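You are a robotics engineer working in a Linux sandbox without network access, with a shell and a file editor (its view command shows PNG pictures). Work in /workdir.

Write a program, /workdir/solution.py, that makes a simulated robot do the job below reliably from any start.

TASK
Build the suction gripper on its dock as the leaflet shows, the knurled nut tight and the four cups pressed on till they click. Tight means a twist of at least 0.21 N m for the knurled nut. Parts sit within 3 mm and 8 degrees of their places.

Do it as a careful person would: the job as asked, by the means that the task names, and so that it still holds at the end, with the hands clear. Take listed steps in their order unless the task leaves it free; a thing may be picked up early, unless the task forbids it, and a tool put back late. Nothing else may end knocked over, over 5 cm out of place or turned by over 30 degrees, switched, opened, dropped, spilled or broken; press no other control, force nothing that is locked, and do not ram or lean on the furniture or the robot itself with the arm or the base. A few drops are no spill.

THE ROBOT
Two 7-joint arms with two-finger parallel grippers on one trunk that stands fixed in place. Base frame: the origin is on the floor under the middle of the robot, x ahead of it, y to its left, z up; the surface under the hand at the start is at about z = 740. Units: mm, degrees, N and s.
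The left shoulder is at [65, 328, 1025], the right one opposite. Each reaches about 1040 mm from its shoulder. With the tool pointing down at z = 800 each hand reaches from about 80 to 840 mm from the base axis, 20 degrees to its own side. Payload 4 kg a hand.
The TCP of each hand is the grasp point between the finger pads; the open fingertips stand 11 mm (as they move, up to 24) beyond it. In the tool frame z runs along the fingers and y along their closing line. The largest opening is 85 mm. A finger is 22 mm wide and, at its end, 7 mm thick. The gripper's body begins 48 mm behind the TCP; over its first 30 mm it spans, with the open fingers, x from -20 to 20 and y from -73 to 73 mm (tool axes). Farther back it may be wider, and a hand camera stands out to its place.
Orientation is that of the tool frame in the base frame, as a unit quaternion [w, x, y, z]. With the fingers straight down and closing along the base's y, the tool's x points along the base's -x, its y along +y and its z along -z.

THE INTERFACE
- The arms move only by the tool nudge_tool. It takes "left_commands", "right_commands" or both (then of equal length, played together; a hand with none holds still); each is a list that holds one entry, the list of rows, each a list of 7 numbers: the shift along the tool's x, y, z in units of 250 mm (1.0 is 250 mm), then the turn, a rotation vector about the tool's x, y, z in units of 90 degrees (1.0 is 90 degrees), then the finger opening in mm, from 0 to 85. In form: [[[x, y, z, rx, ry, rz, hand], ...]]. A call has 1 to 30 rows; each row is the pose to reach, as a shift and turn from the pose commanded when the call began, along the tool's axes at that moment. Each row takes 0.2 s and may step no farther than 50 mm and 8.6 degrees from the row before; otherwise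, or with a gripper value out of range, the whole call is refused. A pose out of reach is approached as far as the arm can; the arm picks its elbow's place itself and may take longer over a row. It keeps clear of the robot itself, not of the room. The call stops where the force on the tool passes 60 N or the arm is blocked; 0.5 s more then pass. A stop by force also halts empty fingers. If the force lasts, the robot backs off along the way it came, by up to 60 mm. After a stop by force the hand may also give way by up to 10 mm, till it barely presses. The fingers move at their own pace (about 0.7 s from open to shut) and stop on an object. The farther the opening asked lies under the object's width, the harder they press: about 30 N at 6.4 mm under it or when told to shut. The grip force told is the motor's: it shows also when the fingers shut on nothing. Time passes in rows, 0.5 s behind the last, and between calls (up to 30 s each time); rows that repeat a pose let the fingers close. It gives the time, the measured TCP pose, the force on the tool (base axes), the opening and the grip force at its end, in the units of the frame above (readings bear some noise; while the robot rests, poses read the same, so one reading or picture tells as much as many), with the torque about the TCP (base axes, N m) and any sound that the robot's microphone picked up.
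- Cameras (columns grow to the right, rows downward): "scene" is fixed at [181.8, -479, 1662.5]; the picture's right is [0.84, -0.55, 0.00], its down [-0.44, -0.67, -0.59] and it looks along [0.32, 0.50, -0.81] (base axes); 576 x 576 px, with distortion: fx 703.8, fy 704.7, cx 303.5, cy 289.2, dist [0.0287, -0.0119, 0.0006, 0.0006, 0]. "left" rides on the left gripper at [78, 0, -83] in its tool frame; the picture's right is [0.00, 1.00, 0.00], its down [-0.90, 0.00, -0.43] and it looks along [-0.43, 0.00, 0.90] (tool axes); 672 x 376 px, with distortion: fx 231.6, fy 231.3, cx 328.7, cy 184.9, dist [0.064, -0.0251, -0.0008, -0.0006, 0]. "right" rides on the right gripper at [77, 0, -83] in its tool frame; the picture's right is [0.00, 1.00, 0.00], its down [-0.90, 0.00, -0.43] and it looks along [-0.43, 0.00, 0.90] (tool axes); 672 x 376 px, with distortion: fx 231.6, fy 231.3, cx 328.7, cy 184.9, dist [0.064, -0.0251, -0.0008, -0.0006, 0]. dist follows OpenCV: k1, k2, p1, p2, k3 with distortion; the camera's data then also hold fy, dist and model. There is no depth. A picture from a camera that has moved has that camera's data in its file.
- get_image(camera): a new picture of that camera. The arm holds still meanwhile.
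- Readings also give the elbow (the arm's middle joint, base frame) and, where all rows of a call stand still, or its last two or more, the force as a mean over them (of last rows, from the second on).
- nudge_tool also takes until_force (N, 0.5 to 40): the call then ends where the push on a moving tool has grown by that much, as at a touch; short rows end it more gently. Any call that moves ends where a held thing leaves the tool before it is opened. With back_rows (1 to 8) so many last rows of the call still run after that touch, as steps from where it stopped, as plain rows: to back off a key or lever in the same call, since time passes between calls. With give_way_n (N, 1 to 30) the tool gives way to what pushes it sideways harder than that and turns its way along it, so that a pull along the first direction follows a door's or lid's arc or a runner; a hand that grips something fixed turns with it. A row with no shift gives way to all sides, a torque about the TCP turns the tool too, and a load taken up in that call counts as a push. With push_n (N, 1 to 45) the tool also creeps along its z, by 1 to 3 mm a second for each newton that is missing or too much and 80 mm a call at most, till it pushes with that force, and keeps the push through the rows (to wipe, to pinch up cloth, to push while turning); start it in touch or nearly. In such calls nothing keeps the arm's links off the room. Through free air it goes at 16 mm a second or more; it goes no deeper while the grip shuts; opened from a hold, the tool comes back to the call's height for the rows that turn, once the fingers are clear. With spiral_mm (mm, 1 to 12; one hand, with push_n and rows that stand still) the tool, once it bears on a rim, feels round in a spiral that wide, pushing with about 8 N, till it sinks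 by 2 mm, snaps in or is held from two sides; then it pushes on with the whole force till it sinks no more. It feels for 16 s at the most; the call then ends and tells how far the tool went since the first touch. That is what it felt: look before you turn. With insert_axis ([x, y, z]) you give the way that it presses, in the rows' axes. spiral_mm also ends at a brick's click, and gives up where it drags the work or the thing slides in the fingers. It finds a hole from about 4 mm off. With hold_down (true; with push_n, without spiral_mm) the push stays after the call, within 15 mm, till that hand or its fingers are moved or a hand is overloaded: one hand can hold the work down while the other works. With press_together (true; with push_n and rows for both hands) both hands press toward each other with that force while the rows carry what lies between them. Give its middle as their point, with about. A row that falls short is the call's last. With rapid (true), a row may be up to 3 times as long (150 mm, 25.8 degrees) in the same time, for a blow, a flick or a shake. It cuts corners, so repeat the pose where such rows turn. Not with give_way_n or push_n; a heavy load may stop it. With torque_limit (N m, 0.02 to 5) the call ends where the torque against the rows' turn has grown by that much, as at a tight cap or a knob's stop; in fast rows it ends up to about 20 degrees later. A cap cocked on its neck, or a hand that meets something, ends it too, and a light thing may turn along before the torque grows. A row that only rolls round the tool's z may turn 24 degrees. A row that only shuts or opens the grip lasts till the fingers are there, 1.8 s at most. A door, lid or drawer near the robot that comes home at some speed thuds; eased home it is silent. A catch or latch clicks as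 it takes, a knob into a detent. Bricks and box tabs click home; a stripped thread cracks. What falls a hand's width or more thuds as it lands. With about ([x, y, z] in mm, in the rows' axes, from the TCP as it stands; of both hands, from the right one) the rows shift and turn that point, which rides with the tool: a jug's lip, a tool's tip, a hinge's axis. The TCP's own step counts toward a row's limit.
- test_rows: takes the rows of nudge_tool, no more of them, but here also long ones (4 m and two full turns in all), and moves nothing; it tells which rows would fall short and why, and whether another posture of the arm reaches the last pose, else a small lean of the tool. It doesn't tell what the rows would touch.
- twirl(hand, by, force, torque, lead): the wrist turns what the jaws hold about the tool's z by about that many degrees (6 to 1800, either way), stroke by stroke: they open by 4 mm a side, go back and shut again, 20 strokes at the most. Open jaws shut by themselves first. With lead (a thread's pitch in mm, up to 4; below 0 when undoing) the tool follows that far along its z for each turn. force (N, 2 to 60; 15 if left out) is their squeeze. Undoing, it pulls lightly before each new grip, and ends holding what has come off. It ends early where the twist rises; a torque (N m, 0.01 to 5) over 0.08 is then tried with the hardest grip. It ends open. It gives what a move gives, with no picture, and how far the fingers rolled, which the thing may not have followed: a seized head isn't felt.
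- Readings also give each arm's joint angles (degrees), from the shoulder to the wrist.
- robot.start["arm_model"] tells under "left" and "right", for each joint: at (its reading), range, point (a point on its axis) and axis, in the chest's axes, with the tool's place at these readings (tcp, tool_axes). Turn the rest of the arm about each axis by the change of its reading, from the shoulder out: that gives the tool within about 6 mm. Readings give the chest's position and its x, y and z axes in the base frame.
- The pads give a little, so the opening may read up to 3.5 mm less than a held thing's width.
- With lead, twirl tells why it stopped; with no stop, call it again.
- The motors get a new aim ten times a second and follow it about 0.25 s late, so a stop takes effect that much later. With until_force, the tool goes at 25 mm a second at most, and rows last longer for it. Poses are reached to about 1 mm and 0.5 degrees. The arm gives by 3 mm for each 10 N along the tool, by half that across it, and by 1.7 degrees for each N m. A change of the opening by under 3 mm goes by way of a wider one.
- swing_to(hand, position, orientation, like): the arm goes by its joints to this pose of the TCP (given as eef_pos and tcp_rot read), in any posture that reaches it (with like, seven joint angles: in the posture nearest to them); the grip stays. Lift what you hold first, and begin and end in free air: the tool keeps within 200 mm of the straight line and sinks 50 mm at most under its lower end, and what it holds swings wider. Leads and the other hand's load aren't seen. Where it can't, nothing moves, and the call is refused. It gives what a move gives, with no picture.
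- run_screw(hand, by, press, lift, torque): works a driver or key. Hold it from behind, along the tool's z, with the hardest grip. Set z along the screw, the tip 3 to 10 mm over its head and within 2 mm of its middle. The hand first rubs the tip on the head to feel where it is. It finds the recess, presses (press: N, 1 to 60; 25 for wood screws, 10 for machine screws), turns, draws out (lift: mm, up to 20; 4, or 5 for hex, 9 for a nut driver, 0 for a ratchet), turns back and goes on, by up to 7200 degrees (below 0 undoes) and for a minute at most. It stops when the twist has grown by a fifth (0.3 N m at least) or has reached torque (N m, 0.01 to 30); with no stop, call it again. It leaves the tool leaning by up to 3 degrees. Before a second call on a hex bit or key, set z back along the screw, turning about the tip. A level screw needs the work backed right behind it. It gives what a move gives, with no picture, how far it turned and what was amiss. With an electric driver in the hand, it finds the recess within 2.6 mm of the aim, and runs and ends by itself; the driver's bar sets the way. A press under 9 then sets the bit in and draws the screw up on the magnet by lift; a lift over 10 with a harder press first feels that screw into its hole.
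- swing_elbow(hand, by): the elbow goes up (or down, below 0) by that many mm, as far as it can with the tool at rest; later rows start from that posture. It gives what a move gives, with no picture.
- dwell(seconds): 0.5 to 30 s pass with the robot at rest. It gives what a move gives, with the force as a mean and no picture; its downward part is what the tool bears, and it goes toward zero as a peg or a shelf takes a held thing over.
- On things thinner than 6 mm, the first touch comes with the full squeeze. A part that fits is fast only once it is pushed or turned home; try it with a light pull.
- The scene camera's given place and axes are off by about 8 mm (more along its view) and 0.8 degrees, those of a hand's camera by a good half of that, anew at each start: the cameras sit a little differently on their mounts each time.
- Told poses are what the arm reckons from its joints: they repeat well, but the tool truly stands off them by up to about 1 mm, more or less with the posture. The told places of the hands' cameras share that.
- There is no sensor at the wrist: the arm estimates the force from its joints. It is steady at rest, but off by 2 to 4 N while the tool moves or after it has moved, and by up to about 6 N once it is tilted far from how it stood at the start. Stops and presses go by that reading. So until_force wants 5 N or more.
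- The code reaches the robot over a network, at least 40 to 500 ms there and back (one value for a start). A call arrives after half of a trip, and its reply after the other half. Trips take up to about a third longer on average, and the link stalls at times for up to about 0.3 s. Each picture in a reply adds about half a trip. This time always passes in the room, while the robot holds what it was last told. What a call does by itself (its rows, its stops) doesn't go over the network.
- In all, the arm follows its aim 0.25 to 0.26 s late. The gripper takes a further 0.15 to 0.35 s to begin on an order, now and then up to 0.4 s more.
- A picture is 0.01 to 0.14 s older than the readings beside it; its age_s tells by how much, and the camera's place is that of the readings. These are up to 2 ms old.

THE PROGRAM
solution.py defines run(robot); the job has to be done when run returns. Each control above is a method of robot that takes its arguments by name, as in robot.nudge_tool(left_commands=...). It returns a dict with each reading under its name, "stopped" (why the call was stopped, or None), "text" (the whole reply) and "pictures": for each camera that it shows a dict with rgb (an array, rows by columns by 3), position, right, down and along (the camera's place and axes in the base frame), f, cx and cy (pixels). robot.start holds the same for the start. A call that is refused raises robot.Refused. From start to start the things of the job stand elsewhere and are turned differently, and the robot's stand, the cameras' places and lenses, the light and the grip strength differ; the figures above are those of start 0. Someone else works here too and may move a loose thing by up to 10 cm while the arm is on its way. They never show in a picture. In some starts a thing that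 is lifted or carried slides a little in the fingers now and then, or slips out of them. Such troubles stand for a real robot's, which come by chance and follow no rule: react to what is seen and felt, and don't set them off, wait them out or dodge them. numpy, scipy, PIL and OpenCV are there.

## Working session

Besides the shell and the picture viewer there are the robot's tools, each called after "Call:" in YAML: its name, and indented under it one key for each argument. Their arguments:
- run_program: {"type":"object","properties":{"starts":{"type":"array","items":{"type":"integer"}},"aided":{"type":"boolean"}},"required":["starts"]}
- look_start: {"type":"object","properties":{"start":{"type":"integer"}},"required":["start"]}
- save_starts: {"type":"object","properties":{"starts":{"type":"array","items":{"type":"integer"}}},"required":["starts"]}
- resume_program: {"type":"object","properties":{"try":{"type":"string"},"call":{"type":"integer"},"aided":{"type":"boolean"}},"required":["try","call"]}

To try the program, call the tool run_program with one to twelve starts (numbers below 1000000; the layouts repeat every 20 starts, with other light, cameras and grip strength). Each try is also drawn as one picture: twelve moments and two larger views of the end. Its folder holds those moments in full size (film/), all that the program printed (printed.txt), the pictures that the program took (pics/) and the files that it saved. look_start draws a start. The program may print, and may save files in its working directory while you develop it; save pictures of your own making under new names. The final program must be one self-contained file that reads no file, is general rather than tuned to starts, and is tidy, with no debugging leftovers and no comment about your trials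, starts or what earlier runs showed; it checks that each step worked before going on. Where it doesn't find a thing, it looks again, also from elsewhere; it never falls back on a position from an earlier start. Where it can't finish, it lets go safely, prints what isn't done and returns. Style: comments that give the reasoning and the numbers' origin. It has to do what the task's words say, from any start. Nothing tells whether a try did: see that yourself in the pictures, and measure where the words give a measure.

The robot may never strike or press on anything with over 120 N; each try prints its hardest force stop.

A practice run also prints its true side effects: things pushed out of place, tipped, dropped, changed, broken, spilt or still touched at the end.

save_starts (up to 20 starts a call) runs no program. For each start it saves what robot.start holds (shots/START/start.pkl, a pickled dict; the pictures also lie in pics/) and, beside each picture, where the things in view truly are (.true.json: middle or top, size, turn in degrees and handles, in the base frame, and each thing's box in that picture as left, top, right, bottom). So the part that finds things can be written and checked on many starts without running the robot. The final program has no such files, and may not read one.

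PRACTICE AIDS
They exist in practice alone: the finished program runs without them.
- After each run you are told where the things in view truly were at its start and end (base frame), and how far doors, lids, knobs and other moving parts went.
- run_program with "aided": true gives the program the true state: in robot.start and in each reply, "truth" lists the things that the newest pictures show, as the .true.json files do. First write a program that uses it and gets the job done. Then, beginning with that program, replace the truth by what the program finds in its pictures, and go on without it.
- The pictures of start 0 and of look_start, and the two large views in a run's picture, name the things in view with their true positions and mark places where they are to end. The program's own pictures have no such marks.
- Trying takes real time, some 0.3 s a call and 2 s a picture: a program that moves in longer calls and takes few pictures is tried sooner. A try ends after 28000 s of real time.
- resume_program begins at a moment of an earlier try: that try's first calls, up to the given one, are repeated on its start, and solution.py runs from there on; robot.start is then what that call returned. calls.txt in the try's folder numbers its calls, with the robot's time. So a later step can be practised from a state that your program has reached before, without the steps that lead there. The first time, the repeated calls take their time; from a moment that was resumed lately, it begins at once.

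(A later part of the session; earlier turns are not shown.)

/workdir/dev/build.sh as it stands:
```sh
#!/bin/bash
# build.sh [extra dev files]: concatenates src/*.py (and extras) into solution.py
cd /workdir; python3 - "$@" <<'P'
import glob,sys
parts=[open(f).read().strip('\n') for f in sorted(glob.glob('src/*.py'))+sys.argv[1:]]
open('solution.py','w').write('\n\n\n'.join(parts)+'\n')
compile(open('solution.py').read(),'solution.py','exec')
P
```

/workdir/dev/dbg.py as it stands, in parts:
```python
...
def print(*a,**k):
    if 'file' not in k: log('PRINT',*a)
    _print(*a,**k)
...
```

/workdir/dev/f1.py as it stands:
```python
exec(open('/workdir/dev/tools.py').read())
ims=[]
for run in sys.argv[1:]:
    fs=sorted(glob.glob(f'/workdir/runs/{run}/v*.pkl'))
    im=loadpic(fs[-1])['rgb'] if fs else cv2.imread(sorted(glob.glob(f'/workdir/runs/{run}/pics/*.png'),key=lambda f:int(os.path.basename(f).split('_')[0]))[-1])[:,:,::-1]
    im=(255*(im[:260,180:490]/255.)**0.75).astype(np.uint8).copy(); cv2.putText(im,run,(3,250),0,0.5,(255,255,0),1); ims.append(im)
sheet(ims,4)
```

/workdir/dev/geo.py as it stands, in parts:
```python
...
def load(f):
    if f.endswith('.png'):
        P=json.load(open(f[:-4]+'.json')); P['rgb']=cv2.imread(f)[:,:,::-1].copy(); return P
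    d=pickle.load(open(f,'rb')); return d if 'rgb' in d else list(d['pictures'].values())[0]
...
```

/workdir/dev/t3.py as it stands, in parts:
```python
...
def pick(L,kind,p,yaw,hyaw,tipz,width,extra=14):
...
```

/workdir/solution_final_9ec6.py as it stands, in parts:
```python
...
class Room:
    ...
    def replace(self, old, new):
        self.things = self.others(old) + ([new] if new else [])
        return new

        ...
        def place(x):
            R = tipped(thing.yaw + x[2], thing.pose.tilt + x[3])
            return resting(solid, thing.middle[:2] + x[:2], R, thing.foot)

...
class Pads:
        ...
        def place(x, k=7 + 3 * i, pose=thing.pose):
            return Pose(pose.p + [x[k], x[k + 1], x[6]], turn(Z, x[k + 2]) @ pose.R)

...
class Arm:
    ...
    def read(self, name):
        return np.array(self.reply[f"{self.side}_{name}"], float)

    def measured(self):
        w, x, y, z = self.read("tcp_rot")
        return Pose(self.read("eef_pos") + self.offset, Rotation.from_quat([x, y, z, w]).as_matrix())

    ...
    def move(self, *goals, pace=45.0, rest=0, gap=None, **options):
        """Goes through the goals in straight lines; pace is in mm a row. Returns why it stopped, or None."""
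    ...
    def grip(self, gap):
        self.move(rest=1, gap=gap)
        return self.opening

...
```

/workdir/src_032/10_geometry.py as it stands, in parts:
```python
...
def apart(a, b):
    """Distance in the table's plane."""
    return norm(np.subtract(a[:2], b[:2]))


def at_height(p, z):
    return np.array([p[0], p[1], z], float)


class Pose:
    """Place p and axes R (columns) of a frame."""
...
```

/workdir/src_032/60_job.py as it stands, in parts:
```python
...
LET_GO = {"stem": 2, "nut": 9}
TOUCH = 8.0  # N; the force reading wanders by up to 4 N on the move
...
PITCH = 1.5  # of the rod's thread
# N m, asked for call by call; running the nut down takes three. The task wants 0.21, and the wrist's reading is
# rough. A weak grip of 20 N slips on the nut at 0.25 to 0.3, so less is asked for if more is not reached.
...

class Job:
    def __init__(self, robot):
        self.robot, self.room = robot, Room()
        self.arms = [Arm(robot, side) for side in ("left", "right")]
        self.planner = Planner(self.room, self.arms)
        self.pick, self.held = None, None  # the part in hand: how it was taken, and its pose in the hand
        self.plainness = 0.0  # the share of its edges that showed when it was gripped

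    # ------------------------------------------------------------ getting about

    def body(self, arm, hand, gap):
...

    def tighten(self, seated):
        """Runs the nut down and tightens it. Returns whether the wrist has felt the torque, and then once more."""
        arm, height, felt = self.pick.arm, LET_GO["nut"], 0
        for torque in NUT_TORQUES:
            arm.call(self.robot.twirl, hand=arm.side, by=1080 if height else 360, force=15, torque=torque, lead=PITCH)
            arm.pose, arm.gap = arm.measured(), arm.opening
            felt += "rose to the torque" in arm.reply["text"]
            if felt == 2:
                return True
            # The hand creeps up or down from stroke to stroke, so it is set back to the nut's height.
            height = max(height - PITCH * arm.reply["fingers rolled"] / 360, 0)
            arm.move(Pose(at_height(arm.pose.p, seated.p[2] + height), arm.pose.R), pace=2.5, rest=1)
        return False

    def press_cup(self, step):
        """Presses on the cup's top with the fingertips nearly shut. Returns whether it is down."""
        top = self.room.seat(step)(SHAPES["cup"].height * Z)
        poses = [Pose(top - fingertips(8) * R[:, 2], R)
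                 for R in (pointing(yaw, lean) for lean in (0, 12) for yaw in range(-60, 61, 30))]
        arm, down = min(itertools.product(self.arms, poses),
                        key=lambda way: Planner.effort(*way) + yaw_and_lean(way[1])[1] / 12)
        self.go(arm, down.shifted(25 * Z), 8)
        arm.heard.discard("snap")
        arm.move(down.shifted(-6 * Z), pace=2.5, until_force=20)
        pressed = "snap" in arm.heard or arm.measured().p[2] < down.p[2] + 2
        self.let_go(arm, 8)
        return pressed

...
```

View /workdir/tmp/m_g2.png

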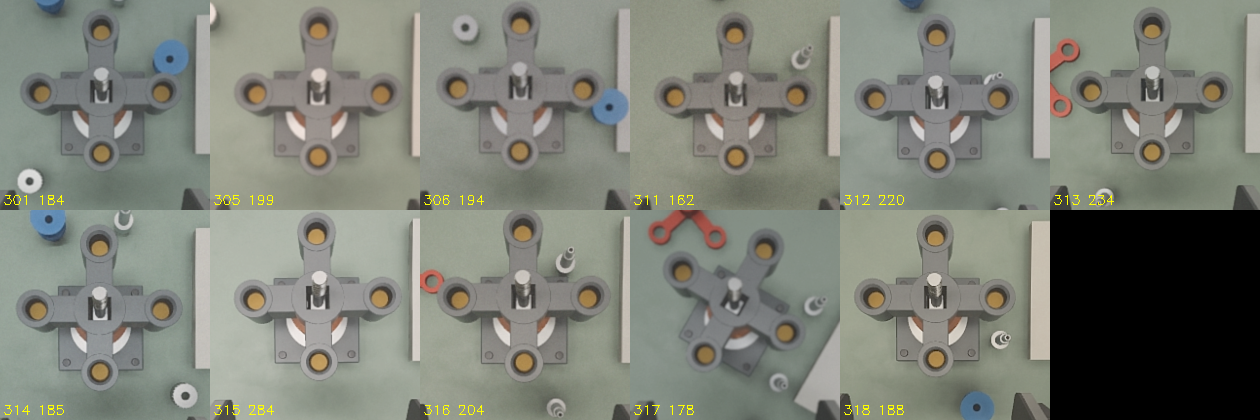

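```bash
cd /workdir; grep -n -A4 "^def apart\|^def at_height" src/10_geometry.py; python3 - <<'P'
p='/workdir/src/60_job.py'
s=open(p).read()
old=s[s.index("# N m, asked for call by call"):s.index("\n\nclass Job:")]
new='''# Call by call: the torque to ask for, in N m, and how many degrees to turn past the thread's expected end; running
# the nut down takes three calls. The task wants 0.21, and the wrist's reading is rough. A weak grip of 20 N slips on
# the nut at 0.25 to 0.3, so the turns are kept short where it may slip, and less is asked for if more is not reached.
NUT_TURNS = [(0.35, 60)] * 5 + [(0.3, 60)] * 2 + [(0.25, 360)] * 3 + [(0.22, 360)] * 3
'''
s=s.replace(old,new)
old=s[s.index("    def tighten(self, seated):"):s.index("    def press_cup(self, step):")]
new='''    def back_to_nut(self, place):
        """Sets the open hand back round the nut after a twirl.

        The hand creeps up or down from stroke to stroke. If it has left the nut altogether, it comes anew from
        30 mm up, which clears the rod and the stems.
        """
        arm, hold = self.pick.arm, self.pick.hold
        if apart(arm.pose.p, place) < 4 and arm.opening > hold.width:
            arm.move(Pose(at_height(arm.pose.p, place[2]), arm.pose.R), pace=2.5, rest=1)
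            return
        over = Pose(place + 30 * Z, arm.pose.R)
        arm.move(Pose(at_height(arm.pose.p, over.p[2]), over.R), over, pace=10)
        arm.grip(hold.opening)
        arm.move(Pose(place, over.R), pace=2.5, until_force=TOUCH)

    def tighten(self, seated):
        """Runs the nut down and tightens it. Returns whether the wrist has felt the torque, and then once more."""
        arm, height, felt = self.pick.arm, LET_GO["nut"], 0
        for torque, past in NUT_TURNS:
            by = min(360 * height / PITCH + past, 1080)
            arm.call(self.robot.twirl, hand=arm.side, by=by, force=15, torque=torque, lead=PITCH)
            arm.pose, arm.gap = arm.measured(), arm.opening
            felt += "rose to the torque" in arm.reply["text"]
            if felt == 2:
                return True
            height = max(height - PITCH * arm.reply["fingers rolled"] / 360, 0)
            self.back_to_nut(seated.p + height * Z)
        return False

'''
s=s.replace(old,new)
open(p,'w').write(s)
P
grep -n "Hold\b\|opening" src/50_planning.py | head -30; grep -n -A16 "def let_go" src/60_job.py
cat > dev/nut4.py <<'E'
import types
np.set_printoptions(precision=2,suppress=True,linewidth=200)
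def run(robot):
    s=robot.start
    side='left'
    robot.start=dict(s,arm_model={side:{'point':[[0,0,0]]}})
    arm=Arm(robot,side); arm.gap=arm.opening
    call=arm.call
    def spy(control,**k):
        r=call(control,**k)
        print(k.get('by',''),k.get('torque',''),r['t'],arm.measured().p,arm.opening,arm.read('joint angles').round(),arm.read('force'),{a:b for a,b in r.items() if not a.startswith(('left','right','chest')) and a not in('t','text','pictures','truth') and b is not None})
        return r
    arm.call=spy
    job=Job.__new__(Job); job.robot=robot
    job.pick=types.SimpleNamespace(arm=arm,hold=types.SimpleNamespace(opening=44,width=32))
    LET_GO['nut']=0; del NUT_TURNS[:3]
    print(job.tighten(Pose(np.array([486.9,99.9,912.4]),arm.pose.R)))
E
dev/build.sh dev/nut4.py
```

```text
41:def apart(a, b):
42-    """Distance in the table's plane."""
43-    return norm(np.subtract(a[:2], b[:2]))
44-
45-
46:def at_height(p, z):
47-    return np.array([p[0], p[1], z], float)
48-
49-
50-class Pose:
9:def underside(opening, width, lean):
10:    """Points on what faces down of a hand that shuts from the opening to the width, at yaw 0."""
12:    fingers = [Block(*box) for gap in (opening, width) for box in finger_boxes(gap)]
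13:    body = [Block(low - 3, high + 3) for low, high in hand_boxes(opening)[len(fingers) // 2:]]
20:def hand_points(hand, opening, width):
22:    return underside(round(opening), round(width), round(lean)) @ turn(Z, yaw).T + hand.p
25:def clearance(points, opening):
27:    boxes = hand_boxes(opening)
28:    boxes[0, 0, 1], boxes[:, 0, 2] = -opening / 2, -np.inf
67:# Stretches of a part's axis beside which the pads can bear: from, to, the width there, and the opening that
80:Hold = namedtuple("Hold", "part contact width opening cost")  # part: its pose in the hand
96:    for first, last, width, opening in ZONES[kind]:
106:                holds.append(Hold(Pose(origin, R), np.array([x, 0, z + fingertips(width)]), width, opening,
124:        return underside(round(hold.opening), round(hold.width), round(lean))[:, 2].min() - foot.min()
193:            cost += terrain.fit(hand_points(hand, hold.opening, hold.width))[0]
209:                tight, rise = terrain.fit(hand_points(hand, pick.hold.opening, pick.hold.width), most_rise)
286:            hold = Hold(hand.inverse() * part.pose, hand.local(part.middle), width, width + play, 0)
287:            if hold.opening <= 85 and abs(hold.contact[0]) < 9 and hold.contact[2] < fingertips(width) - 2:
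304:            room = min(clearance(pick.hand.local(around), pick.hold.opening), 12)
306:                points = np.vstack([hand_points(pick.hand, pick.hold.opening, pick.hold.width), part.skin])
203:    def let_go(self, arm, opening, way_out=HOVER * Z):
204-        """Opens the fingers and draws the hand back."""
205-        self.pick = self.held = None
206-        if arm.gap != opening:
207-            arm.grip(opening)
208-        arm.move(arm.pose.shifted(way_out), pace=25, rest=2)
209-
210-    def check_held(self, plan):
211-        """If the part is no longer between the fingers, it is looked for, first on the seats it may have hit."""
212-        pick, arm, dock = self.pick, self.pick.arm, self.room.one("dock")
213-        if (arm.grip(0) if arm.reply["stopped"] else arm.opening) > pick.hold.width - 8:
214-            return
215-        self.pick, self.held, fell_at, kind = None, None, arm.pose.p, pick.part.kind
216-        arm.heard.discard("snap")
217-        if plan.step and apart(fell_at, dock.middle) < 130:
218-            if plan.step.port is None:
219-                self.go(arm, self.clear_pose(arm, plan.put.shifted(HOVER * Z), pick.hold.opening), pick.hold.opening)
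```

Call:
resume_program:
  try: "034_start303"
  call: 243

```text
start 303: the program ran to its end; ended at 975 s after 11 calls; force stops 0; side effects: none; picture: runs/038_start303/film.png
truly, at the start (base frame, mm): marker sleeve middle [655.0, 160.0, 763.0], turned -149.0 degrees; bumper ring middle [347.0, 26.0, 749.0], turned 56.0 degrees; manifold middle [425.0, 460.0, 756.0], turned -61.0 degrees; stem retainer middle [637.0, 307.0, 749.0], turned -54.0 degrees; bronze filter middle [617.0, -307.0, 749.0], turned 98.0 degrees; cup stem middle [686.0, 76.0, 765.0], turned 42.0 degrees; bronze filter middle [386.0, -198.0, 749.0], turned -70.0 degrees; cup stem middle [710.0, -304.0, 765.0], turned 23.0 degrees; bronze filter middle [581.0, -145.0, 763.0], turned 162.0 degrees; cup stem middle [417.0, -342.0, 765.0], turned 80.0 degrees; bronze filter middle [390.0, -89.0, 749.0], turned 172.0 degrees; cup stem middle [599.0, 54.0, 765.0], turned -115.0 degrees; knurled nut middle [377.0, 172.0, 747.0], turned 95.0 degrees; suction cup middle [567.0, -353.0, 758.0], turned 163.0 degrees; suction cup middle [670.0, -123.0, 758.0], turned 116.0 degrees; suction cup middle [400.0, -275.0, 758.0], turned -9.0 degrees
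truly, at the end (base frame, mm): marker sleeve middle [487.0, 100.0, 785.0], turned -149.0 degrees; bumper ring middle [487.0, 100.0, 817.0], turned 54.0 degrees; manifold middle [487.0, 100.0, 844.0], turned -91.0 degrees; stem retainer middle [487.0, 99.0, 877.0], turned -93.0 degrees; cup stem middle [435.0, 101.0, 876.0], turned 42.0 degrees; cup stem middle [485.0, 47.0, 876.0], turned 23.0 degrees; cup stem middle [539.0, 98.0, 876.0], turned -117.0 degrees; knurled nut middle [487.0, 100.0, 893.0], turned 62.0 degrees; suction cup middle [567.0, -353.0, 758.0], turned 163.0 degrees; suction cup middle [670.0, -123.0, 758.0], turned 116.0 degrees; suction cup middle [400.0, -275.0, 758.0], turned -9.0 degrees; suction cup middle [437.0, -135.0, 772.0], turned -78.0 degrees; parts board middle [522.0, -155.0, 751.0], turned -90.0 degrees; gripper leaflet middle [851.0, 42.0, 873.0], turned -91.0 degrees
60.0 0.35 883.9 [491.8 128.8 912.3] 0.0 [-13.  52. -74.  90.  51.  78.   5.] [-1.9 -0.3  0.7] {'stopped': 'the jaws are shut, and hold nothing', 'fingers rolled': 0.0, 'strokes': 0}
  886.9 [487.1  99.7 943. ] 0.0 [ -9.  51. -75.  85.  49.  82.   4.] [-0.5  0.2  0.4] {}
  888.5 [487.2  99.8 942.7] 44.5 [ -9.  51. -75.  85.  49.  82.   4.] [-1.4  0.2 -0.4] {}
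  892.1 [486.9  99.6 912.6] 44.5 [ -8.  53. -73.  88.  50.  78.   3.] [-1.5 -0.6  0.9] {}
60.0 0.35 906.4 [486.7  99.3 912.5] 45.9 [ -9.  55. -77.  88.  54.  81.  34.] [-1.   0.5 -0.1] {'stopped': 'the twist at the wrist rose to the torque asked for', 'fingers rolled': 30.0, 'strokes': 2}
  907.6 [486.7  99.3 912.5] 45.9 [ -9.  55. -77.  88.  54.  81.  34.] [-0.8  0.3  0.2] {}
60.0 0.3 915.7 [486.4  99.2 912.7] 45.6 [ -7.  49. -68.  89.  47.  75.  99.] [-1.6  0.4 -0.4] {'fingers rolled': 60.0, 'strokes': 1}
  916.9 [486.4  99.3 912.7] 45.6 [ -7.  49. -68.  89.  47.  75.  99.] [-2.1  0.6 -0.1] {}
60.0 0.3 924.7 [486.7  99.8 912.2] 45.6 [ -7.  50. -68.  88.  48.  75. 158.] [-1.8  0.3  0.8] {'fingers rolled': 60.0, 'strokes': 1}
  925.9 [486.7  99.8 912.2] 45.6 [ -7.  50. -68.  88.  48.  75. 158.] [-1.8  0.4  1. ] {}
360.0 0.25 975.2 [487.  100.1 913.1] 46.5 [  3.  38. -41.  89.  27.  64.  82.] [-0.8  1.   1. ] {'stopped': 'the twist at the wrist rose to the torque asked for', 'fingers rolled': 257.0, 'strokes': 6}
True
```

```bash
cd /workdir; dev/build.sh; python3 dev/lint.py; md5sum solution.py; grep -n "NUT_TORQUES\|NUT_TURNS" solution.py; awk 'length>120' solution.py | wc -l; tail -25 solution.py
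```

```text
unused def run
unused arg edges eye
unused arg visible_edges eye
unused arg visible_edges step
f6b558d45e73b94f6a9348509912211d  solution.py
1615:NUT_TURNS = [(0.35, 60)] * 5 + [(0.3, 60)] * 2 + [(0.25, 360)] * 3 + [(0.22, 360)] * 3
1983:        for torque, past in NUT_TURNS:
0
        with contextlib.suppress(*failures):
            if self.pick:
                self.set_down()
        with contextlib.suppress(*failures):
            if self.pick:
                arm = self.pick.arm
                arm.move(Pose(at_height(arm.pose.p, TABLE), arm.pose.R), pace=5, until_force=TOUCH)
                self.let_go(arm, self.pick.hold.opening)
        for arm in self.arms:
            with contextlib.suppress(*failures):
                self.go(arm, arm.park, 85)


def run(robot):
    job = Job(robot)
    try:
        job.survey()
        job.build()
    except (Hitch, Trouble, robot.Refused) as trouble:
        print(f"Stopped: {trouble}.")
    finally:
        job.finish()
    left = Counter(step.kind for step in job.undone())
    print("Not done: " + ", ".join(f"{count} x {kind}" for kind, count in left.items()) if left else
          "The gripper is built.")
```

Call:
run_program:
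  starts: [323,321,300,302,304,307,308,309,310,319,333,336]

```text
start 323: the program ran to its end; ended at 856 s after 296 calls; force stops 0; side effects: none; picture: runs/039_start323/film.png
truly, at the start (base frame, mm): marker sleeve middle [655.0, 161.0, 763.0], turned -149.0 degrees; bumper ring middle [347.0, 26.0, 749.0], turned 56.0 degrees; manifold middle [425.0, 460.0, 756.0], turned -61.0 degrees; stem retainer middle [637.0, 307.0, 749.0], turned -54.0 degrees; bronze filter middle [617.0, -307.0, 749.0], turned 98.0 degrees; cup stem middle [686.0, 76.0, 765.0], turned 42.0 degrees; bronze filter middle [386.0, -198.0, 749.0], turned -70.0 degrees; cup stem middle [710.0, -304.0, 765.0], turned 23.0 degrees; bronze filter middle [581.0, -145.0, 763.0], turned 162.0 degrees; cup stem middle [417.0, -342.0, 765.0], turned 80.0 degrees; bronze filter middle [390.0, -89.0, 749.0], turned 172.0 degrees; cup stem middle [599.0, 54.0, 765.0], turned -115.0 degrees; knurled nut middle [377.0, 172.0, 747.0], turned 95.0 degrees; suction cup middle [567.0, -353.0, 758.0], turned 163.0 degrees; suction cup middle [670.0, -123.0, 758.0], turned 116.0 degrees; suction cup middle [400.0, -275.0, 758.0], turned -8.0 degrees
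truly, at the end (base frame, mm): marker sleeve middle [488.0, 100.0, 785.0], turned -149.0 degrees; bumper ring middle [487.0, 100.0, 817.0], turned 55.0 degrees; manifold middle [486.0, 100.0, 844.0], turned -89.0 degrees; stem retainer middle [486.0, 100.0, 877.0], turned -90.0 degrees; cup stem middle [435.0, 100.0, 876.0], turned 43.0 degrees; cup stem middle [486.0, 48.0, 876.0], turned 25.0 degrees; cup stem middle [486.0, 153.0, 876.0], turned 80.0 degrees; cup stem middle [538.0, 101.0, 876.0], turned -115.0 degrees; knurled nut middle [487.0, 100.0, 893.0], turned 57.0 degrees; suction cup middle [435.0, 100.0, 908.0], turned 163.0 degrees; suction cup middle [486.0, 48.0, 908.0], turned 117.0 degrees; suction cup middle [486.0, 153.0, 908.0], turned -8.0 degrees; suction cup middle [538.0, 101.0, 908.0], turned -78.0 degrees
The gripper is built.

start 321: the program ran to its end; ended at 1231 s after 374 calls; force stops 0; side effects: none; picture: runs/039_start321/film.png
truly, at the start (base frame, mm): marker sleeve middle [452.0, -37.0, 763.0], turned 19.0 degrees; bumper ring middle [513.0, 180.0, 749.0], turned -94.0 degrees; manifold middle [599.0, 400.0, 756.0], turned -42.0 degrees; stem retainer middle [726.0, 181.0, 749.0], turned -41.0 degrees; bronze filter middle [653.0, -44.0, 749.0], turned -152.0 degrees; cup stem middle [743.0, -461.0, 765.0], turned -55.0 degrees; bronze filter middle [658.0, -317.0, 763.0], turned 41.0 degrees; cup stem middle [739.0, -70.0, 765.0], turned 2.0 degrees; bronze filter middle [738.0, -407.0, 749.0], turned 151.0 degrees; cup stem middle [758.0, -310.0, 765.0], turned 62.0 degrees; bronze filter middle [618.0, -87.0, 759.0], turned 36.0 degrees; cup stem middle [356.0, -163.0, 765.0], turned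 -156.0 degrees; knurled nut middle [499.0, 44.0, 747.0], turned -115.0 degrees; suction cup middle [730.0, 15.0, 758.0], turned 74.0 degrees; suction cup middle [649.0, -132.0, 758.0], turned -94.0 degrees; suction cup middle [782.0, -234.0, 758.0], turned -67.0 degrees
truly, at the end (base frame, mm): marker sleeve middle [587.0, -49.0, 785.0], turned 20.0 degrees; bumper ring middle [587.0, -50.0, 817.0], turned -102.0 degrees; manifold middle [587.0, -49.0, 844.0], turned -92.0 degrees; stem retainer middle [587.0, -49.0, 877.0], turned -93.0 degrees; cup stem middle [535.0, -48.0, 876.0], turned -54.0 degrees; cup stem middle [589.0, 3.0, 876.0], turned 3.0 degrees; cup stem middle [585.0, -101.0, 876.0], turned 59.0 degrees; knurled nut middle [587.0, -50.0, 893.0], turned -141.0 degrees; suction cup middle [589.0, 3.0, 908.0], turned 74.0 degrees; suction cup middle [535.0, -48.0, 908.0], turned -21.0 degrees; suction cup middle [639.0, -51.0, 908.0], turned -68.0 degrees; suction cup middle [585.0, -101.0, 908.0], turned 4.0 degrees; parts board middle [622.0, -305.0, 751.0], turned -90.0 degrees
The gripper is built.

start 300: the program ran to its end; ended at 875 s after 318 calls; force stops 0; side effects: none; picture: runs/039_start300/film.png
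truly, at the start (base frame, mm): marker sleeve middle [445.0, 233.0, 763.0], turned 104.0 degrees; bumper ring middle [380.0, 368.0, 749.0], turned 128.0 degrees; manifold middle [447.0, 525.0, 756.0], turned -58.0 degrees; stem retainer middle [592.0, 256.0, 749.0], turned -36.0 degrees; bronze filter middle [574.0, 110.0, 749.0], turned 14.0 degrees; cup stem middle [354.0, 156.0, 765.0], turned 39.0 degrees; bronze filter middle [409.0, 83.0, 749.0], turned -122.0 degrees; cup stem middle [749.0, -193.0, 765.0], turned -125.0 degrees; bronze filter middle [649.0, -41.0, 749.0], turned -30.0 degrees; cup stem middle [632.0, 110.0, 765.0], turned -88.0 degrees; bronze filter middle [664.0, -86.0, 749.0], turned 41.0 degrees; cup stem middle [487.0, 75.0, 765.0], turned 48.0 degrees; knurled nut middle [384.0, 215.0, 747.0], turned -97.0 degrees; suction cup middle [612.0, 47.0, 758.0], turned 142.0 degrees; suction cup middle [378.0, -112.0, 758.0], turned 147.0 degrees; suction cup middle [575.0, -290.0, 758.0], turned -114.0 degrees
truly, at the end (base frame, mm): marker sleeve middle [487.0, 150.0, 785.0], turned 105.0 degrees; bumper ring middle [488.0, 150.0, 817.0], turned 130.0 degrees; manifold middle [487.0, 150.0, 844.0], turned -89.0 degrees; stem retainer middle [487.0, 151.0, 877.0], turned 1.0 degrees; cup stem middle [539.0, 152.0, 876.0], turned 39.0 degrees; cup stem middle [489.0, 98.0, 876.0], turned -125.0 degrees; cup stem middle [436.0, 150.0, 876.0], turned -89.0 degrees; cup stem middle [486.0, 203.0, 876.0], turned 38.0 degrees; knurled nut middle [487.0, 150.0, 893.0], turned -164.0 degrees; suction cup middle [486.0, 203.0, 908.0], turned 142.0 degrees; suction cup middle [539.0, 152.0, 908.0], turned 147.0 degrees; suction cup middle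 [489.0, 98.0, 908.0], turned -114.0 degrees; suction cup middle [436.0, 150.0, 908.0], turned 40.0 degrees
The gripper is built.

start 302: the program ran to its end; ended at 978 s after 343 calls; force stops 0; side effects: none; picture: runs/039_start302/film.png
truly, at the start (base frame, mm): marker sleeve middle [433.0, 136.0, 763.0], turned -98.0 degrees; bumper ring middle [344.0, 34.0, 749.0], turned -99.0 degrees; manifold middle [610.0, 390.0, 756.0], turned 87.0 degrees; stem retainer middle [575.0, 150.0, 749.0], turned -47.0 degrees; bronze filter middle [577.0, -231.0, 763.0], turned 6.0 degrees; cup stem middle [590.0, -96.0, 765.0], turned -100.0 degrees; bronze filter middle [649.0, -385.0, 749.0], turned 15.0 degrees; cup stem middle [333.0, -152.0, 765.0], turned 49.0 degrees; bronze filter middle [555.0, -490.0, 749.0], turned -160.0 degrees; cup stem middle [658.0, -239.0, 765.0], turned 90.0 degrees; bronze filter middle [677.0, -183.0, 749.0], turned -158.0 degrees; cup stem middle [390.0, -277.0, 765.0], turned 13.0 degrees; knurled nut middle [355.0, -50.0, 747.0], turned 149.0 degrees; suction cup middle [377.0, -367.0, 758.0], turned 101.0 degrees; suction cup middle [605.0, 8.0, 758.0], turned 86.0 degrees; suction cup middle [495.0, -420.0, 772.0], turned 56.0 degrees
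truly, at the end (base frame, mm): marker sleeve middle [487.0, -50.0, 785.0], turned -99.0 degrees; bumper ring middle [487.0, -50.0, 817.0], turned -100.0 degrees; manifold middle [487.0, -50.0, 844.0], turned 91.0 degrees; stem retainer middle [488.0, -50.0, 877.0], turned -90.0 degrees; cup stem middle [539.0, -49.0, 876.0], turned -100.0 degrees; cup stem middle [488.0, -102.0, 876.0], turned 63.0 degrees; cup stem middle [435.0, -50.0, 876.0], turned 91.0 degrees; cup stem middle [487.0, 2.0, 876.0], turned 9.0 degrees; knurled nut middle [487.0, -50.0, 893.0], turned 122.0 degrees; suction cup middle [487.0, 2.0, 908.0], turned 102.0 degrees; suction cup middle [488.0, -102.0, 908.0], turned 77.0 degrees; suction cup middle [539.0, -49.0, 908.0], turned 56.0 degrees; suction cup middle [435.0, -50.0, 908.0], turned 121.0 degrees; parts board middle [529.0, -299.0, 751.0], turned -89.0 degrees
The gripper is built.

start 304: the program ran to its end; ended at 1074 s after 367 calls; force stops 0; side effects: none; picture: runs/039_start304/film.png
truly, at the start (base frame, mm): marker sleeve middle [663.0, -53.0, 763.0], turned -26.0 degrees; bumper ring middle [545.0, 252.0, 749.0], turned -151.0 degrees; manifold middle [551.0, 395.0, 756.0], turned 95.0 degrees; stem retainer middle [745.0, 215.0, 749.0], turned 82.0 degrees; bronze filter middle [713.0, -206.0, 749.0], turned 48.0 degrees; cup stem middle [469.0, -443.0, 765.0], turned 88.0 degrees; bronze filter middle [439.0, -85.0, 749.0], turned 62.0 degrees; cup stem middle [665.0, 76.0, 765.0], turned 165.0 degrees; bronze filter middle [634.0, 28.0, 749.0], turned 35.0 degrees; cup stem middle [313.0, -55.0, 765.0], turned 145.0 degrees; bronze filter middle [687.0, -333.0, 749.0], turned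 79.0 degrees; cup stem middle [722.0, -380.0, 750.0], turned -67.0 degrees; knurled nut middle [774.0, 9.0, 747.0], turned -170.0 degrees; suction cup middle [431.0, 90.0, 758.0], turned -178.0 degrees; suction cup middle [409.0, 10.0, 758.0], turned -66.0 degrees; suction cup middle [617.0, -219.0, 772.0], turned 154.0 degrees
truly, at the end (base frame, mm): marker sleeve middle [536.0, 1.0, 785.0], turned -23.0 degrees; bumper ring middle [537.0, 0.0, 817.0], turned -151.0 degrees; manifold middle [537.0, 1.0, 844.0], turned 90.0 degrees; stem retainer middle [537.0, 0.0, 877.0], turned 90.0 degrees; cup stem middle [537.0, 53.0, 876.0], turned 87.0 degrees; cup stem middle [485.0, 0.0, 876.0], turned 167.0 degrees; cup stem middle [537.0, -52.0, 876.0], turned 146.0 degrees; knurled nut middle [537.0, 0.0, 893.0], turned 139.0 degrees; suction cup middle [537.0, 53.0, 908.0], turned -178.0 degrees; suction cup middle [589.0, 1.0, 908.0], turned -66.0 degrees; suction cup middle [485.0, 0.0, 908.0], turned 154.0 degrees; suction cup middle [537.0, -52.0, 908.0], turned -92.0 degrees; parts board middle [572.0, -255.0, 751.0], turned -90.0 degrees
The gripper is built.

start 307: the program ran to its end; ended at 992 s after 343 calls; force stops 0; side effects: none; picture: runs/039_start307/film.png
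truly, at the start (base frame, mm): marker sleeve middle [418.0, 147.0, 763.0], turned 98.0 degrees; bumper ring middle [758.0, 84.0, 749.0], turned 75.0 degrees; manifold middle [632.0, 476.0, 756.0], turned 112.0 degrees; stem retainer middle [694.0, 234.0, 749.0], turned -42.0 degrees; bronze filter middle [426.0, -268.0, 749.0], turned -117.0 degrees; cup stem middle [678.0, -19.0, 765.0], turned 100.0 degrees; bronze filter middle [608.0, -276.0, 763.0], turned 20.0 degrees; cup stem middle [349.0, -228.0, 765.0], turned -148.0 degrees; bronze filter middle [533.0, -285.0, 763.0], turned -147.0 degrees; cup stem middle [605.0, 28.0, 765.0], turned 121.0 degrees; bronze filter middle [560.0, -94.0, 763.0], turned 162.0 degrees; cup stem middle [575.0, -380.0, 765.0], turned -110.0 degrees; knurled nut middle [658.0, 58.0, 747.0], turned 62.0 degrees; suction cup middle [509.0, -373.0, 758.0], turned -18.0 degrees; suction cup middle [725.0, -304.0, 758.0], turned 131.0 degrees; suction cup middle [503.0, -42.0, 757.0], turned 91.0 degrees
truly, at the end (base frame, mm): marker sleeve middle [537.0, 50.0, 785.0], turned 95.0 degrees; bumper ring middle [537.0, 50.0, 817.0], turned 77.0 degrees; manifold middle [537.0, 50.0, 844.0], turned 90.0 degrees; stem retainer middle [537.0, 51.0, 877.0], turned -90.0 degrees; cup stem middle [537.0, -2.0, 876.0], turned 99.0 degrees; cup stem middle [537.0, 103.0, 876.0], turned -150.0 degrees; cup stem middle [589.0, 51.0, 876.0], turned 120.0 degrees; cup stem middle [486.0, 50.0, 876.0], turned -112.0 degrees; knurled nut middle [537.0, 50.0, 893.0], turned 36.0 degrees; suction cup middle [537.0, 103.0, 908.0], turned -18.0 degrees; suction cup middle [537.0, -2.0, 908.0], turned 131.0 degrees; suction cup middle [589.0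, 51.0, 908.0], turned 82.0 degrees; suction cup middle [486.0, 50.0, 908.0], turned 119.0 degrees
Trying again: the retainer is not in the fingers as planned.
The gripper is built.

start 308: the program ran to its end; ended at 943 s after 337 calls; force stops 0; side effects: none; picture: runs/039_start308/film.png
truly, at the start (base frame, mm): marker sleeve middle [620.0, 66.0, 763.0], turned -1.0 degrees; bumper ring middle [470.0, 133.0, 749.0], turned -119.0 degrees; manifold middle [371.0, 388.0, 756.0], turned -86.0 degrees; stem retainer middle [660.0, 255.0, 749.0], turned -74.0 degrees; bronze filter middle [410.0, -319.0, 749.0], turned -102.0 degrees; cup stem middle [558.0, 48.0, 765.0], turned 51.0 degrees; bronze filter middle [519.0, -32.0, 749.0], turned -23.0 degrees; cup stem middle [351.0, -153.0, 765.0], turned 103.0 degrees; bronze filter middle [595.0, -351.0, 749.0], turned -58.0 degrees; cup stem middle [397.0, 63.0, 765.0], turned -161.0 degrees; bronze filter middle [415.0, -240.0, 749.0], turned -70.0 degrees; cup stem middle [346.0, -228.0, 765.0], turned 93.0 degrees; knurled nut middle [332.0, 40.0, 747.0], turned 93.0 degrees; suction cup middle [649.0, -138.0, 758.0], turned 72.0 degrees; suction cup middle [500.0, -141.0, 772.0], turned 95.0 degrees; suction cup middle [656.0, -281.0, 758.0], turned -113.0 degrees
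truly, at the end (base frame, mm): marker sleeve middle [487.0, 50.0, 785.0], turned 1.0 degrees; bumper ring middle [487.0, 50.0, 817.0], turned -159.0 degrees; manifold middle [487.0, 50.0, 844.0], turned -89.0 degrees; stem retainer middle [488.0, 50.0, 877.0], turned -90.0 degrees; cup stem middle [539.0, 51.0, 876.0], turned 49.0 degrees; cup stem middle [488.0, -2.0, 876.0], turned 101.0 degrees; cup stem middle [487.0, 102.0, 876.0], turned -152.0 degrees; cup stem middle [435.0, 49.0, 876.0], turned 95.0 degrees; knurled nut middle [487.0, 50.0, 893.0], turned 62.0 degrees; suction cup middle [488.0, -2.0, 908.0], turned 72.0 degrees; suction cup middle [487.0, 102.0, 908.0], turned 95.0 degrees; suction cup middle [435.0, 49.0, 908.0], turned -113.0 degrees; suction cup middle [539.0, 51.0, 908.0], turned 102.0 degrees
Trying again: the filter is not in the fingers as planned.
The gripper is built.

start 309: the program ran to its end; ended at 1000 s after 340 calls; force stops 0; side effects: none; picture: runs/039_start309/film.png
truly, at the start (base frame, mm): marker sleeve middle [703.0, 101.0, 763.0], turned -157.0 degrees; bumper ring middle [491.0, 226.0, 749.0], turned 165.0 degrees; manifold middle [528.0, 456.0, 756.0], turned -24.0 degrees; stem retainer middle [643.0, 246.0, 749.0], turned -36.0 degrees; bronze filter middle [431.0, -38.0, 749.0], turned 134.0 degrees; cup stem middle [615.0, 87.0, 765.0], turned -172.0 degrees; bronze filter middle [535.0, -105.0, 763.0], turned 158.0 degrees; cup stem middle [594.0, -346.0, 765.0], turned -129.0 degrees; bronze filter middle [437.0, 48.0, 749.0], turned 175.0 degrees; cup stem middle [736.0, -92.0, 765.0], turned -46.0 degrees; bronze filter middle [584.0, -228.0, 763.0], turned 107.0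 degrees; cup stem middle [719.0, 26.0, 765.0], turned -151.0 degrees; knurled nut middle [468.0, 318.0, 747.0], turned -175.0 degrees; suction cup middle [720.0, -158.0, 758.0], turned 149.0 degrees; suction cup middle [538.0, 11.0, 758.0], turned 172.0 degrees; suction cup middle [569.0, -279.0, 772.0], turned -69.0 degrees
truly, at the end (base frame, mm): marker sleeve middle [537.0, 100.0, 785.0], turned -162.0 degrees; bumper ring middle [537.0, 100.0, 817.0], turned 168.0 degrees; manifold middle [537.0, 100.0, 844.0], turned -1.0 degrees; stem retainer middle [537.0, 100.0, 877.0], turned -1.0 degrees; cup stem middle [485.0, 100.0, 876.0], turned -133.0 degrees; cup stem middle [588.0, 99.0, 876.0], turned -46.0 degrees; cup stem middle [537.0, 47.0, 876.0], turned -152.0 degrees; knurled nut middle [537.0, 100.0, 893.0], turned 159.0 degrees; suction cup middle [538.0, 152.0, 908.0], turned 77.0 degrees; suction cup middle [485.0, 100.0, 908.0], turned -60.0 degrees
Trying again: the filter is not in the fingers as planned.
The gripper is built.

start 310: the program ran to its end; ended at 1141 s after 416 calls; force stops 0; side effects: none; picture: runs/039_start310/film.png
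truly, at the start (base frame, mm): marker sleeve middle [545.0, 207.0, 763.0], turned 21.0 degrees; bumper ring middle [829.0, 52.0, 749.0], turned 27.0 degrees; manifold middle [637.0, 521.0, 756.0], turned -79.0 degrees; stem retainer middle [712.0, 327.0, 749.0], turned -58.0 degrees; bronze filter middle [615.0, 178.0, 749.0], turned 143.0 degrees; cup stem middle [457.0, -31.0, 765.0], turned -54.0 degrees; bronze filter middle [616.0, -179.0, 763.0], turned 26.0 degrees; cup stem middle [498.0, -335.0, 765.0], turned -70.0 degrees; bronze filter middle [758.0, -130.0, 763.0], turned 81.0 degrees; cup stem middle [602.0, -368.0, 765.0], turned -53.0 degrees; bronze filter middle [783.0, -254.0, 749.0], turned -76.0 degrees; cup stem middle [432.0, -192.0, 765.0], turned -96.0 degrees; knurled nut middle [710.0, 116.0, 747.0], turned -89.0 degrees; suction cup middle [547.0, 3.0, 758.0], turned 44.0 degrees; suction cup middle [665.0, -116.0, 772.0], turned 28.0 degrees; suction cup middle [823.0, -215.0, 758.0], turned -149.0 degrees
truly, at the end (base frame, mm): marker sleeve middle [637.0, 100.0, 785.0], turned 13.0 degrees; bumper ring middle [637.0, 100.0, 817.0], turned -36.0 degrees; manifold middle [636.0, 100.0, 844.0], turned -90.0 degrees; stem retainer middle [637.0, 100.0, 877.0], turned -89.0 degrees; cup stem middle [635.0, 153.0, 876.0], turned -53.0 degrees; cup stem middle [584.0, 100.0, 876.0], turned -70.0 degrees; cup stem middle [637.0, 48.0, 876.0], turned -52.0 degrees; cup stem middle [688.0, 100.0, 876.0], turned -82.0 degrees; knurled nut middle [637.0, 100.0, 893.0], turned -119.0 degrees; suction cup middle [635.0, 153.0, 908.0], turned 44.0 degrees; suction cup middle [584.0, 100.0, 908.0], turned 28.0 degrees; suction cup middle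 [688.0, 100.0, 908.0], turned -129.0 degrees; suction cup middle [637.0, 48.0, 908.0], turned 147.0 degrees
Trying again: the filter slipped out of the fingers.
Trying again: the stem slipped out of the fingers.
The gripper is built.

start 319: the program ran to its end; ended at 1001 s after 374 calls; force stops 0; side effects: none; picture: runs/039_start319/film.png
truly, at the start (base frame, mm): marker sleeve middle [638.0, 129.0, 763.0], turned 131.0 degrees; bumper ring middle [401.0, 246.0, 749.0], turned -99.0 degrees; manifold middle [356.0, 469.0, 756.0], turned 115.0 degrees; stem retainer middle [555.0, 279.0, 749.0], turned 88.0 degrees; bronze filter middle [394.0, 12.0, 749.0], turned -149.0 degrees; cup stem middle [663.0, -76.0, 765.0], turned 163.0 degrees; bronze filter middle [611.0, 9.0, 749.0], turned -84.0 degrees; cup stem middle [297.0, -276.0, 765.0], turned -78.0 degrees; bronze filter middle [455.0, 13.0, 759.0], turned 142.0 degrees; cup stem middle [410.0, -38.0, 765.0], turned 127.0 degrees; bronze filter middle [520.0, -393.0, 749.0], turned 85.0 degrees; cup stem middle [743.0, -319.0, 765.0], turned 158.0 degrees; knurled nut middle [398.0, 105.0, 747.0], turned -134.0 degrees; suction cup middle [516.0, -54.0, 757.0], turned 89.0 degrees; suction cup middle [653.0, -155.0, 758.0], turned -35.0 degrees; suction cup middle [371.0, -196.0, 758.0], turned 90.0 degrees
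truly, at the end (base frame, mm): marker sleeve middle [486.0, 50.0, 785.0], turned 146.0 degrees; bumper ring middle [487.0, 50.0, 817.0], turned -98.0 degrees; manifold middle [487.0, 50.0, 844.0], turned 90.0 degrees; stem retainer middle [488.0, 50.0, 877.0], turned 90.0 degrees; cup stem middle [487.0, 103.0, 876.0], turned 165.0 degrees; cup stem middle [435.0, 50.0, 876.0], turned -79.0 degrees; cup stem middle [539.0, 50.0, 876.0], turned 126.0 degrees; cup stem middle [487.0, -3.0, 876.0], turned 157.0 degrees; knurled nut middle [487.0, 50.0, 893.0], turned -153.0 degrees; suction cup middle [539.0, 50.0, 908.0], turned 38.0 degrees; suction cup middle [487.0, -3.0, 908.0], turned -35.0 degrees; suction cup middle [435.0, 50.0, 908.0], turned 90.0 degrees; suction cup middle [487.0, 103.0, 908.0], turned -120.0 degrees; parts board middle [507.0, -213.0, 751.0], turned -85.0 degrees
Trying again: the filter is not in the fingers as planned.
The gripper is built.

start 333: the program ran to its end; ended at 1137 s after 364 calls; force stops 0; side effects: none; picture: runs/039_start333/film.png
truly, at the start (base frame, mm): marker sleeve middle [681.0, -42.0, 763.0], turned -107.0 degrees; bumper ring middle [446.0, 102.0, 749.0], turned -35.0 degrees; manifold middle [719.0, 363.0, 756.0], turned -170.0 degrees; stem retainer middle [637.0, 103.0, 749.0], turned -143.0 degrees; bronze filter middle [733.0, -405.0, 748.0], turned 91.0 degrees; cup stem middle [606.0, -496.0, 765.0], turned -96.0 degrees; bronze filter middle [501.0, -72.0, 749.0], turned 33.0 degrees; cup stem middle [476.0, 11.0, 765.0], turned 13.0 degrees; bronze filter middle [479.0, -432.0, 749.0], turned 2.0 degrees; cup stem middle [487.0, -239.0, 765.0], turned 30.0 degrees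; bronze filter middle [634.0, -461.0, 748.0], turned -180.0 degrees; cup stem middle [464.0, -386.0, 765.0], turned 72.0 degrees; knurled nut middle [404.0, -11.0, 747.0], turned 24.0 degrees; suction cup middle [641.0, -210.0, 772.0], turned -113.0 degrees; suction cup middle [556.0, -139.0, 758.0], turned 58.0 degrees; suction cup middle [749.0, -249.0, 758.0], turned 169.0 degrees
truly, at the end (base frame, mm): marker sleeve middle [587.0, -50.0, 785.0], turned -110.0 degrees; bumper ring middle [587.0, -50.0, 817.0], turned -36.0 degrees; manifold middle [587.0, -50.0, 844.0], turned 179.0 degrees; stem retainer middle [588.0, -50.0, 877.0], turned 179.0 degrees; cup stem middle [587.0, -102.0, 876.0], turned -95.0 degrees; cup stem middle [640.0, -51.0, 876.0], turned 15.0 degrees; cup stem middle [588.0, 2.0, 876.0], turned 31.0 degrees; cup stem middle [535.0, -49.0, 876.0], turned 71.0 degrees; knurled nut middle [587.0, -50.0, 893.0], turned -2.0 degrees; suction cup middle [535.0, -49.0, 908.0], turned -113.0 degrees; suction cup middle [588.0, 2.0, 908.0], turned 58.0 degrees; suction cup middle [587.0, -102.0, 908.0], turned 170.0 degrees; suction cup middle [640.0, -51.0, 908.0], turned -36.0 degrees; parts board middle [622.0, -305.0, 751.0], turned -90.0 degrees
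Trying again: the filter is not in the fingers as planned.
The gripper is built.

start 336: the program ran to its end; ended at 1016 s after 369 calls; force stops 0; side effects: none; picture: runs/039_start336/film.png
truly, at the start (base frame, mm): marker sleeve middle [668.0, 44.0, 763.0], turned 166.0 degrees; bumper ring middle [370.0, 364.0, 749.0], turned -155.0 degrees; manifold middle [630.0, 459.0, 756.0], turned 58.0 degrees; stem retainer middle [540.0, 268.0, 749.0], turned 176.0 degrees; bronze filter middle [640.0, -36.0, 749.0], turned -83.0 degrees; cup stem middle [378.0, 61.0, 765.0], turned -39.0 degrees; bronze filter middle [455.0, 26.0, 749.0], turned -180.0 degrees; cup stem middle [342.0, -157.0, 765.0], turned 163.0 degrees; bronze filter middle [415.0, 156.0, 749.0], turned 176.0 degrees; cup stem middle [315.0, -306.0, 765.0], turned -10.0 degrees; bronze filter middle [396.0, -234.0, 748.0], turned -31.0 degrees; cup stem middle [555.0, 50.0, 765.0], turned 17.0 degrees; knurled nut middle [287.0, -2.0, 747.0], turned 55.0 degrees; suction cup middle [234.0, 3.0, 758.0], turned -61.0 degrees; suction cup middle [646.0, -298.0, 758.0], turned 151.0 degrees; suction cup middle [506.0, -90.0, 772.0], turned -170.0 degrees
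truly, at the end (base frame, mm): marker sleeve middle [487.0, 100.0, 785.0], turned 168.0 degrees; bumper ring middle [488.0, 100.0, 817.0], turned -159.0 degrees; manifold middle [487.0, 101.0, 844.0], turned 89.0 degrees; stem retainer middle [488.0, 100.0, 877.0], turned 179.0 degrees; cup stem middle [539.0, 100.0, 876.0], turned -39.0 degrees; cup stem middle [488.0, 153.0, 876.0], turned 162.0 degrees; cup stem middle [435.0, 101.0, 876.0], turned -9.0 degrees; cup stem middle [487.0, 49.0, 876.0], turned 17.0 degrees; knurled nut middle [487.0, 100.0, 893.0], turned 18.0 degrees; suction cup middle [487.0, 49.0, 908.0], turned -71.0 degrees; suction cup middle [488.0, 153.0, 908.0], turned 151.0 degrees; suction cup middle [539.0, 100.0, 908.0], turned -170.0 degrees; suction cup middle [435.0, 101.0, 908.0], turned 171.0 degrees
Trying again: the manifold is not in the fingers as planned.
The gripper is built.
```

```bash
cd /workdir/runs; OMP_NUM_THREADS=1 python3 ../dev/f1.py 039_*; cp ../tmp/m.png ../tmp/m_f1.png; python3 ../dev/g2.py 039_*; cp ../tmp/m.png ../tmp/m_g2.png; for d in 039_*; do echo -n "$d: "; awk '{if($4=="twirl") printf "%.0f ", $2-p; p=$2}' $d/calls.txt; echo; done; md5sum 039_start323/solution.py ../solution.py; cp ../solution.py ../solution_final_f6b5.py
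```

```text
039_start300 4 187_left.png
039_start302 4 161_right.png
039_start304 4 171_right.png
039_start307 4 208_right.png
039_start308 4 214_right.png
039_start309 4 203_right.png
039_start310 4 231_left.png
039_start319 4 246_right.png
039_start321 4 206_right.png
039_start323 4 156_right.png
039_start333 4 236_right.png
039_start336 4 214_left.png
039_start300: 66 61 54 12 
039_start302: 64 61 66 12 
039_start304: 64 60 66 12 
039_start307: 64 61 66 12 
039_start308: 64 60 65 13 
039_start309: 67 61 54 13 
039_start310: 64 60 67 12 
039_start319: 64 61 66 12 
039_start321: 65 61 59 8 8 31 36 22 40 
039_start323: 65 61 67 12 
039_start333: 64 61 74 8 8 13 
039_start336: 65 61 66 12 
f6b558d45e73b94f6a9348509912211d  039_start323/solution.py
f6b558d45e73b94f6a9348509912211d  ../solution.py
```

View /workdir/tmp/m_f1.png

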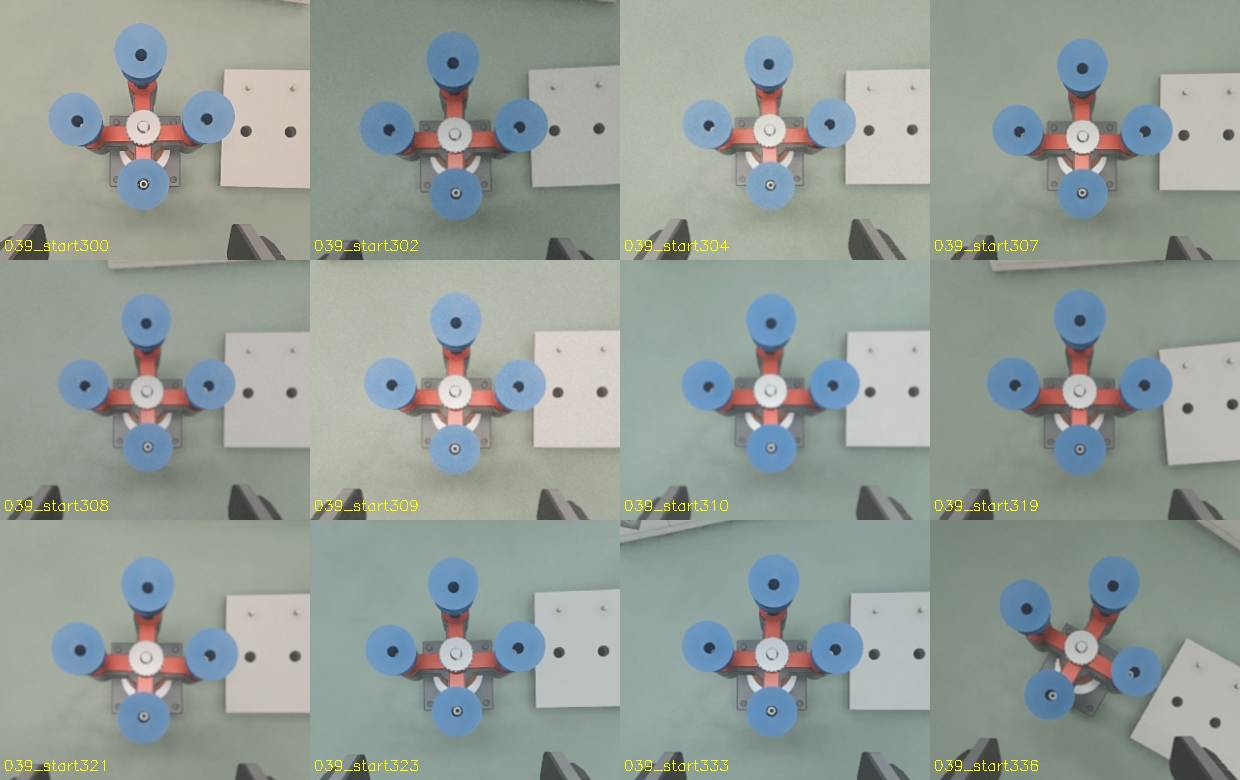

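View /workdir/tmp/m_g2.png

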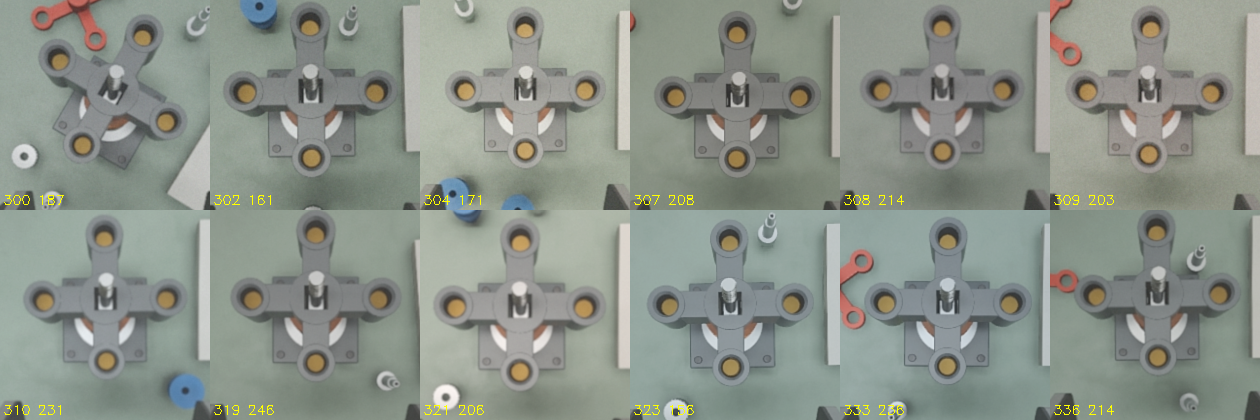

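```bash
cd /workdir; python3 - <<'P'
import glob,json
for s in (2,19):
    for f in glob.glob(f'shots/{s}/**/*.true.json',recursive=True):
        d=json.load(open(f)); L=d if isinstance(d,list) else d.get('things',d)
        for t in L:
            if 'board' in str(t.get('name')): print(s,f,{k:t[k] for k in t if k in('centre','middle','turn','yaw','turned','size')})
P
```

```text
(no output)
```

Call:
save_starts:
  starts: [302,319]

```text
shots/302: start.pkl, pics/000_scene.true.json, pics/000_right.true.json, pics/000_left.true.json
shots/319: start.pkl, pics/000_scene.true.json, pics/000_right.true.json, pics/000_left.true.json
```

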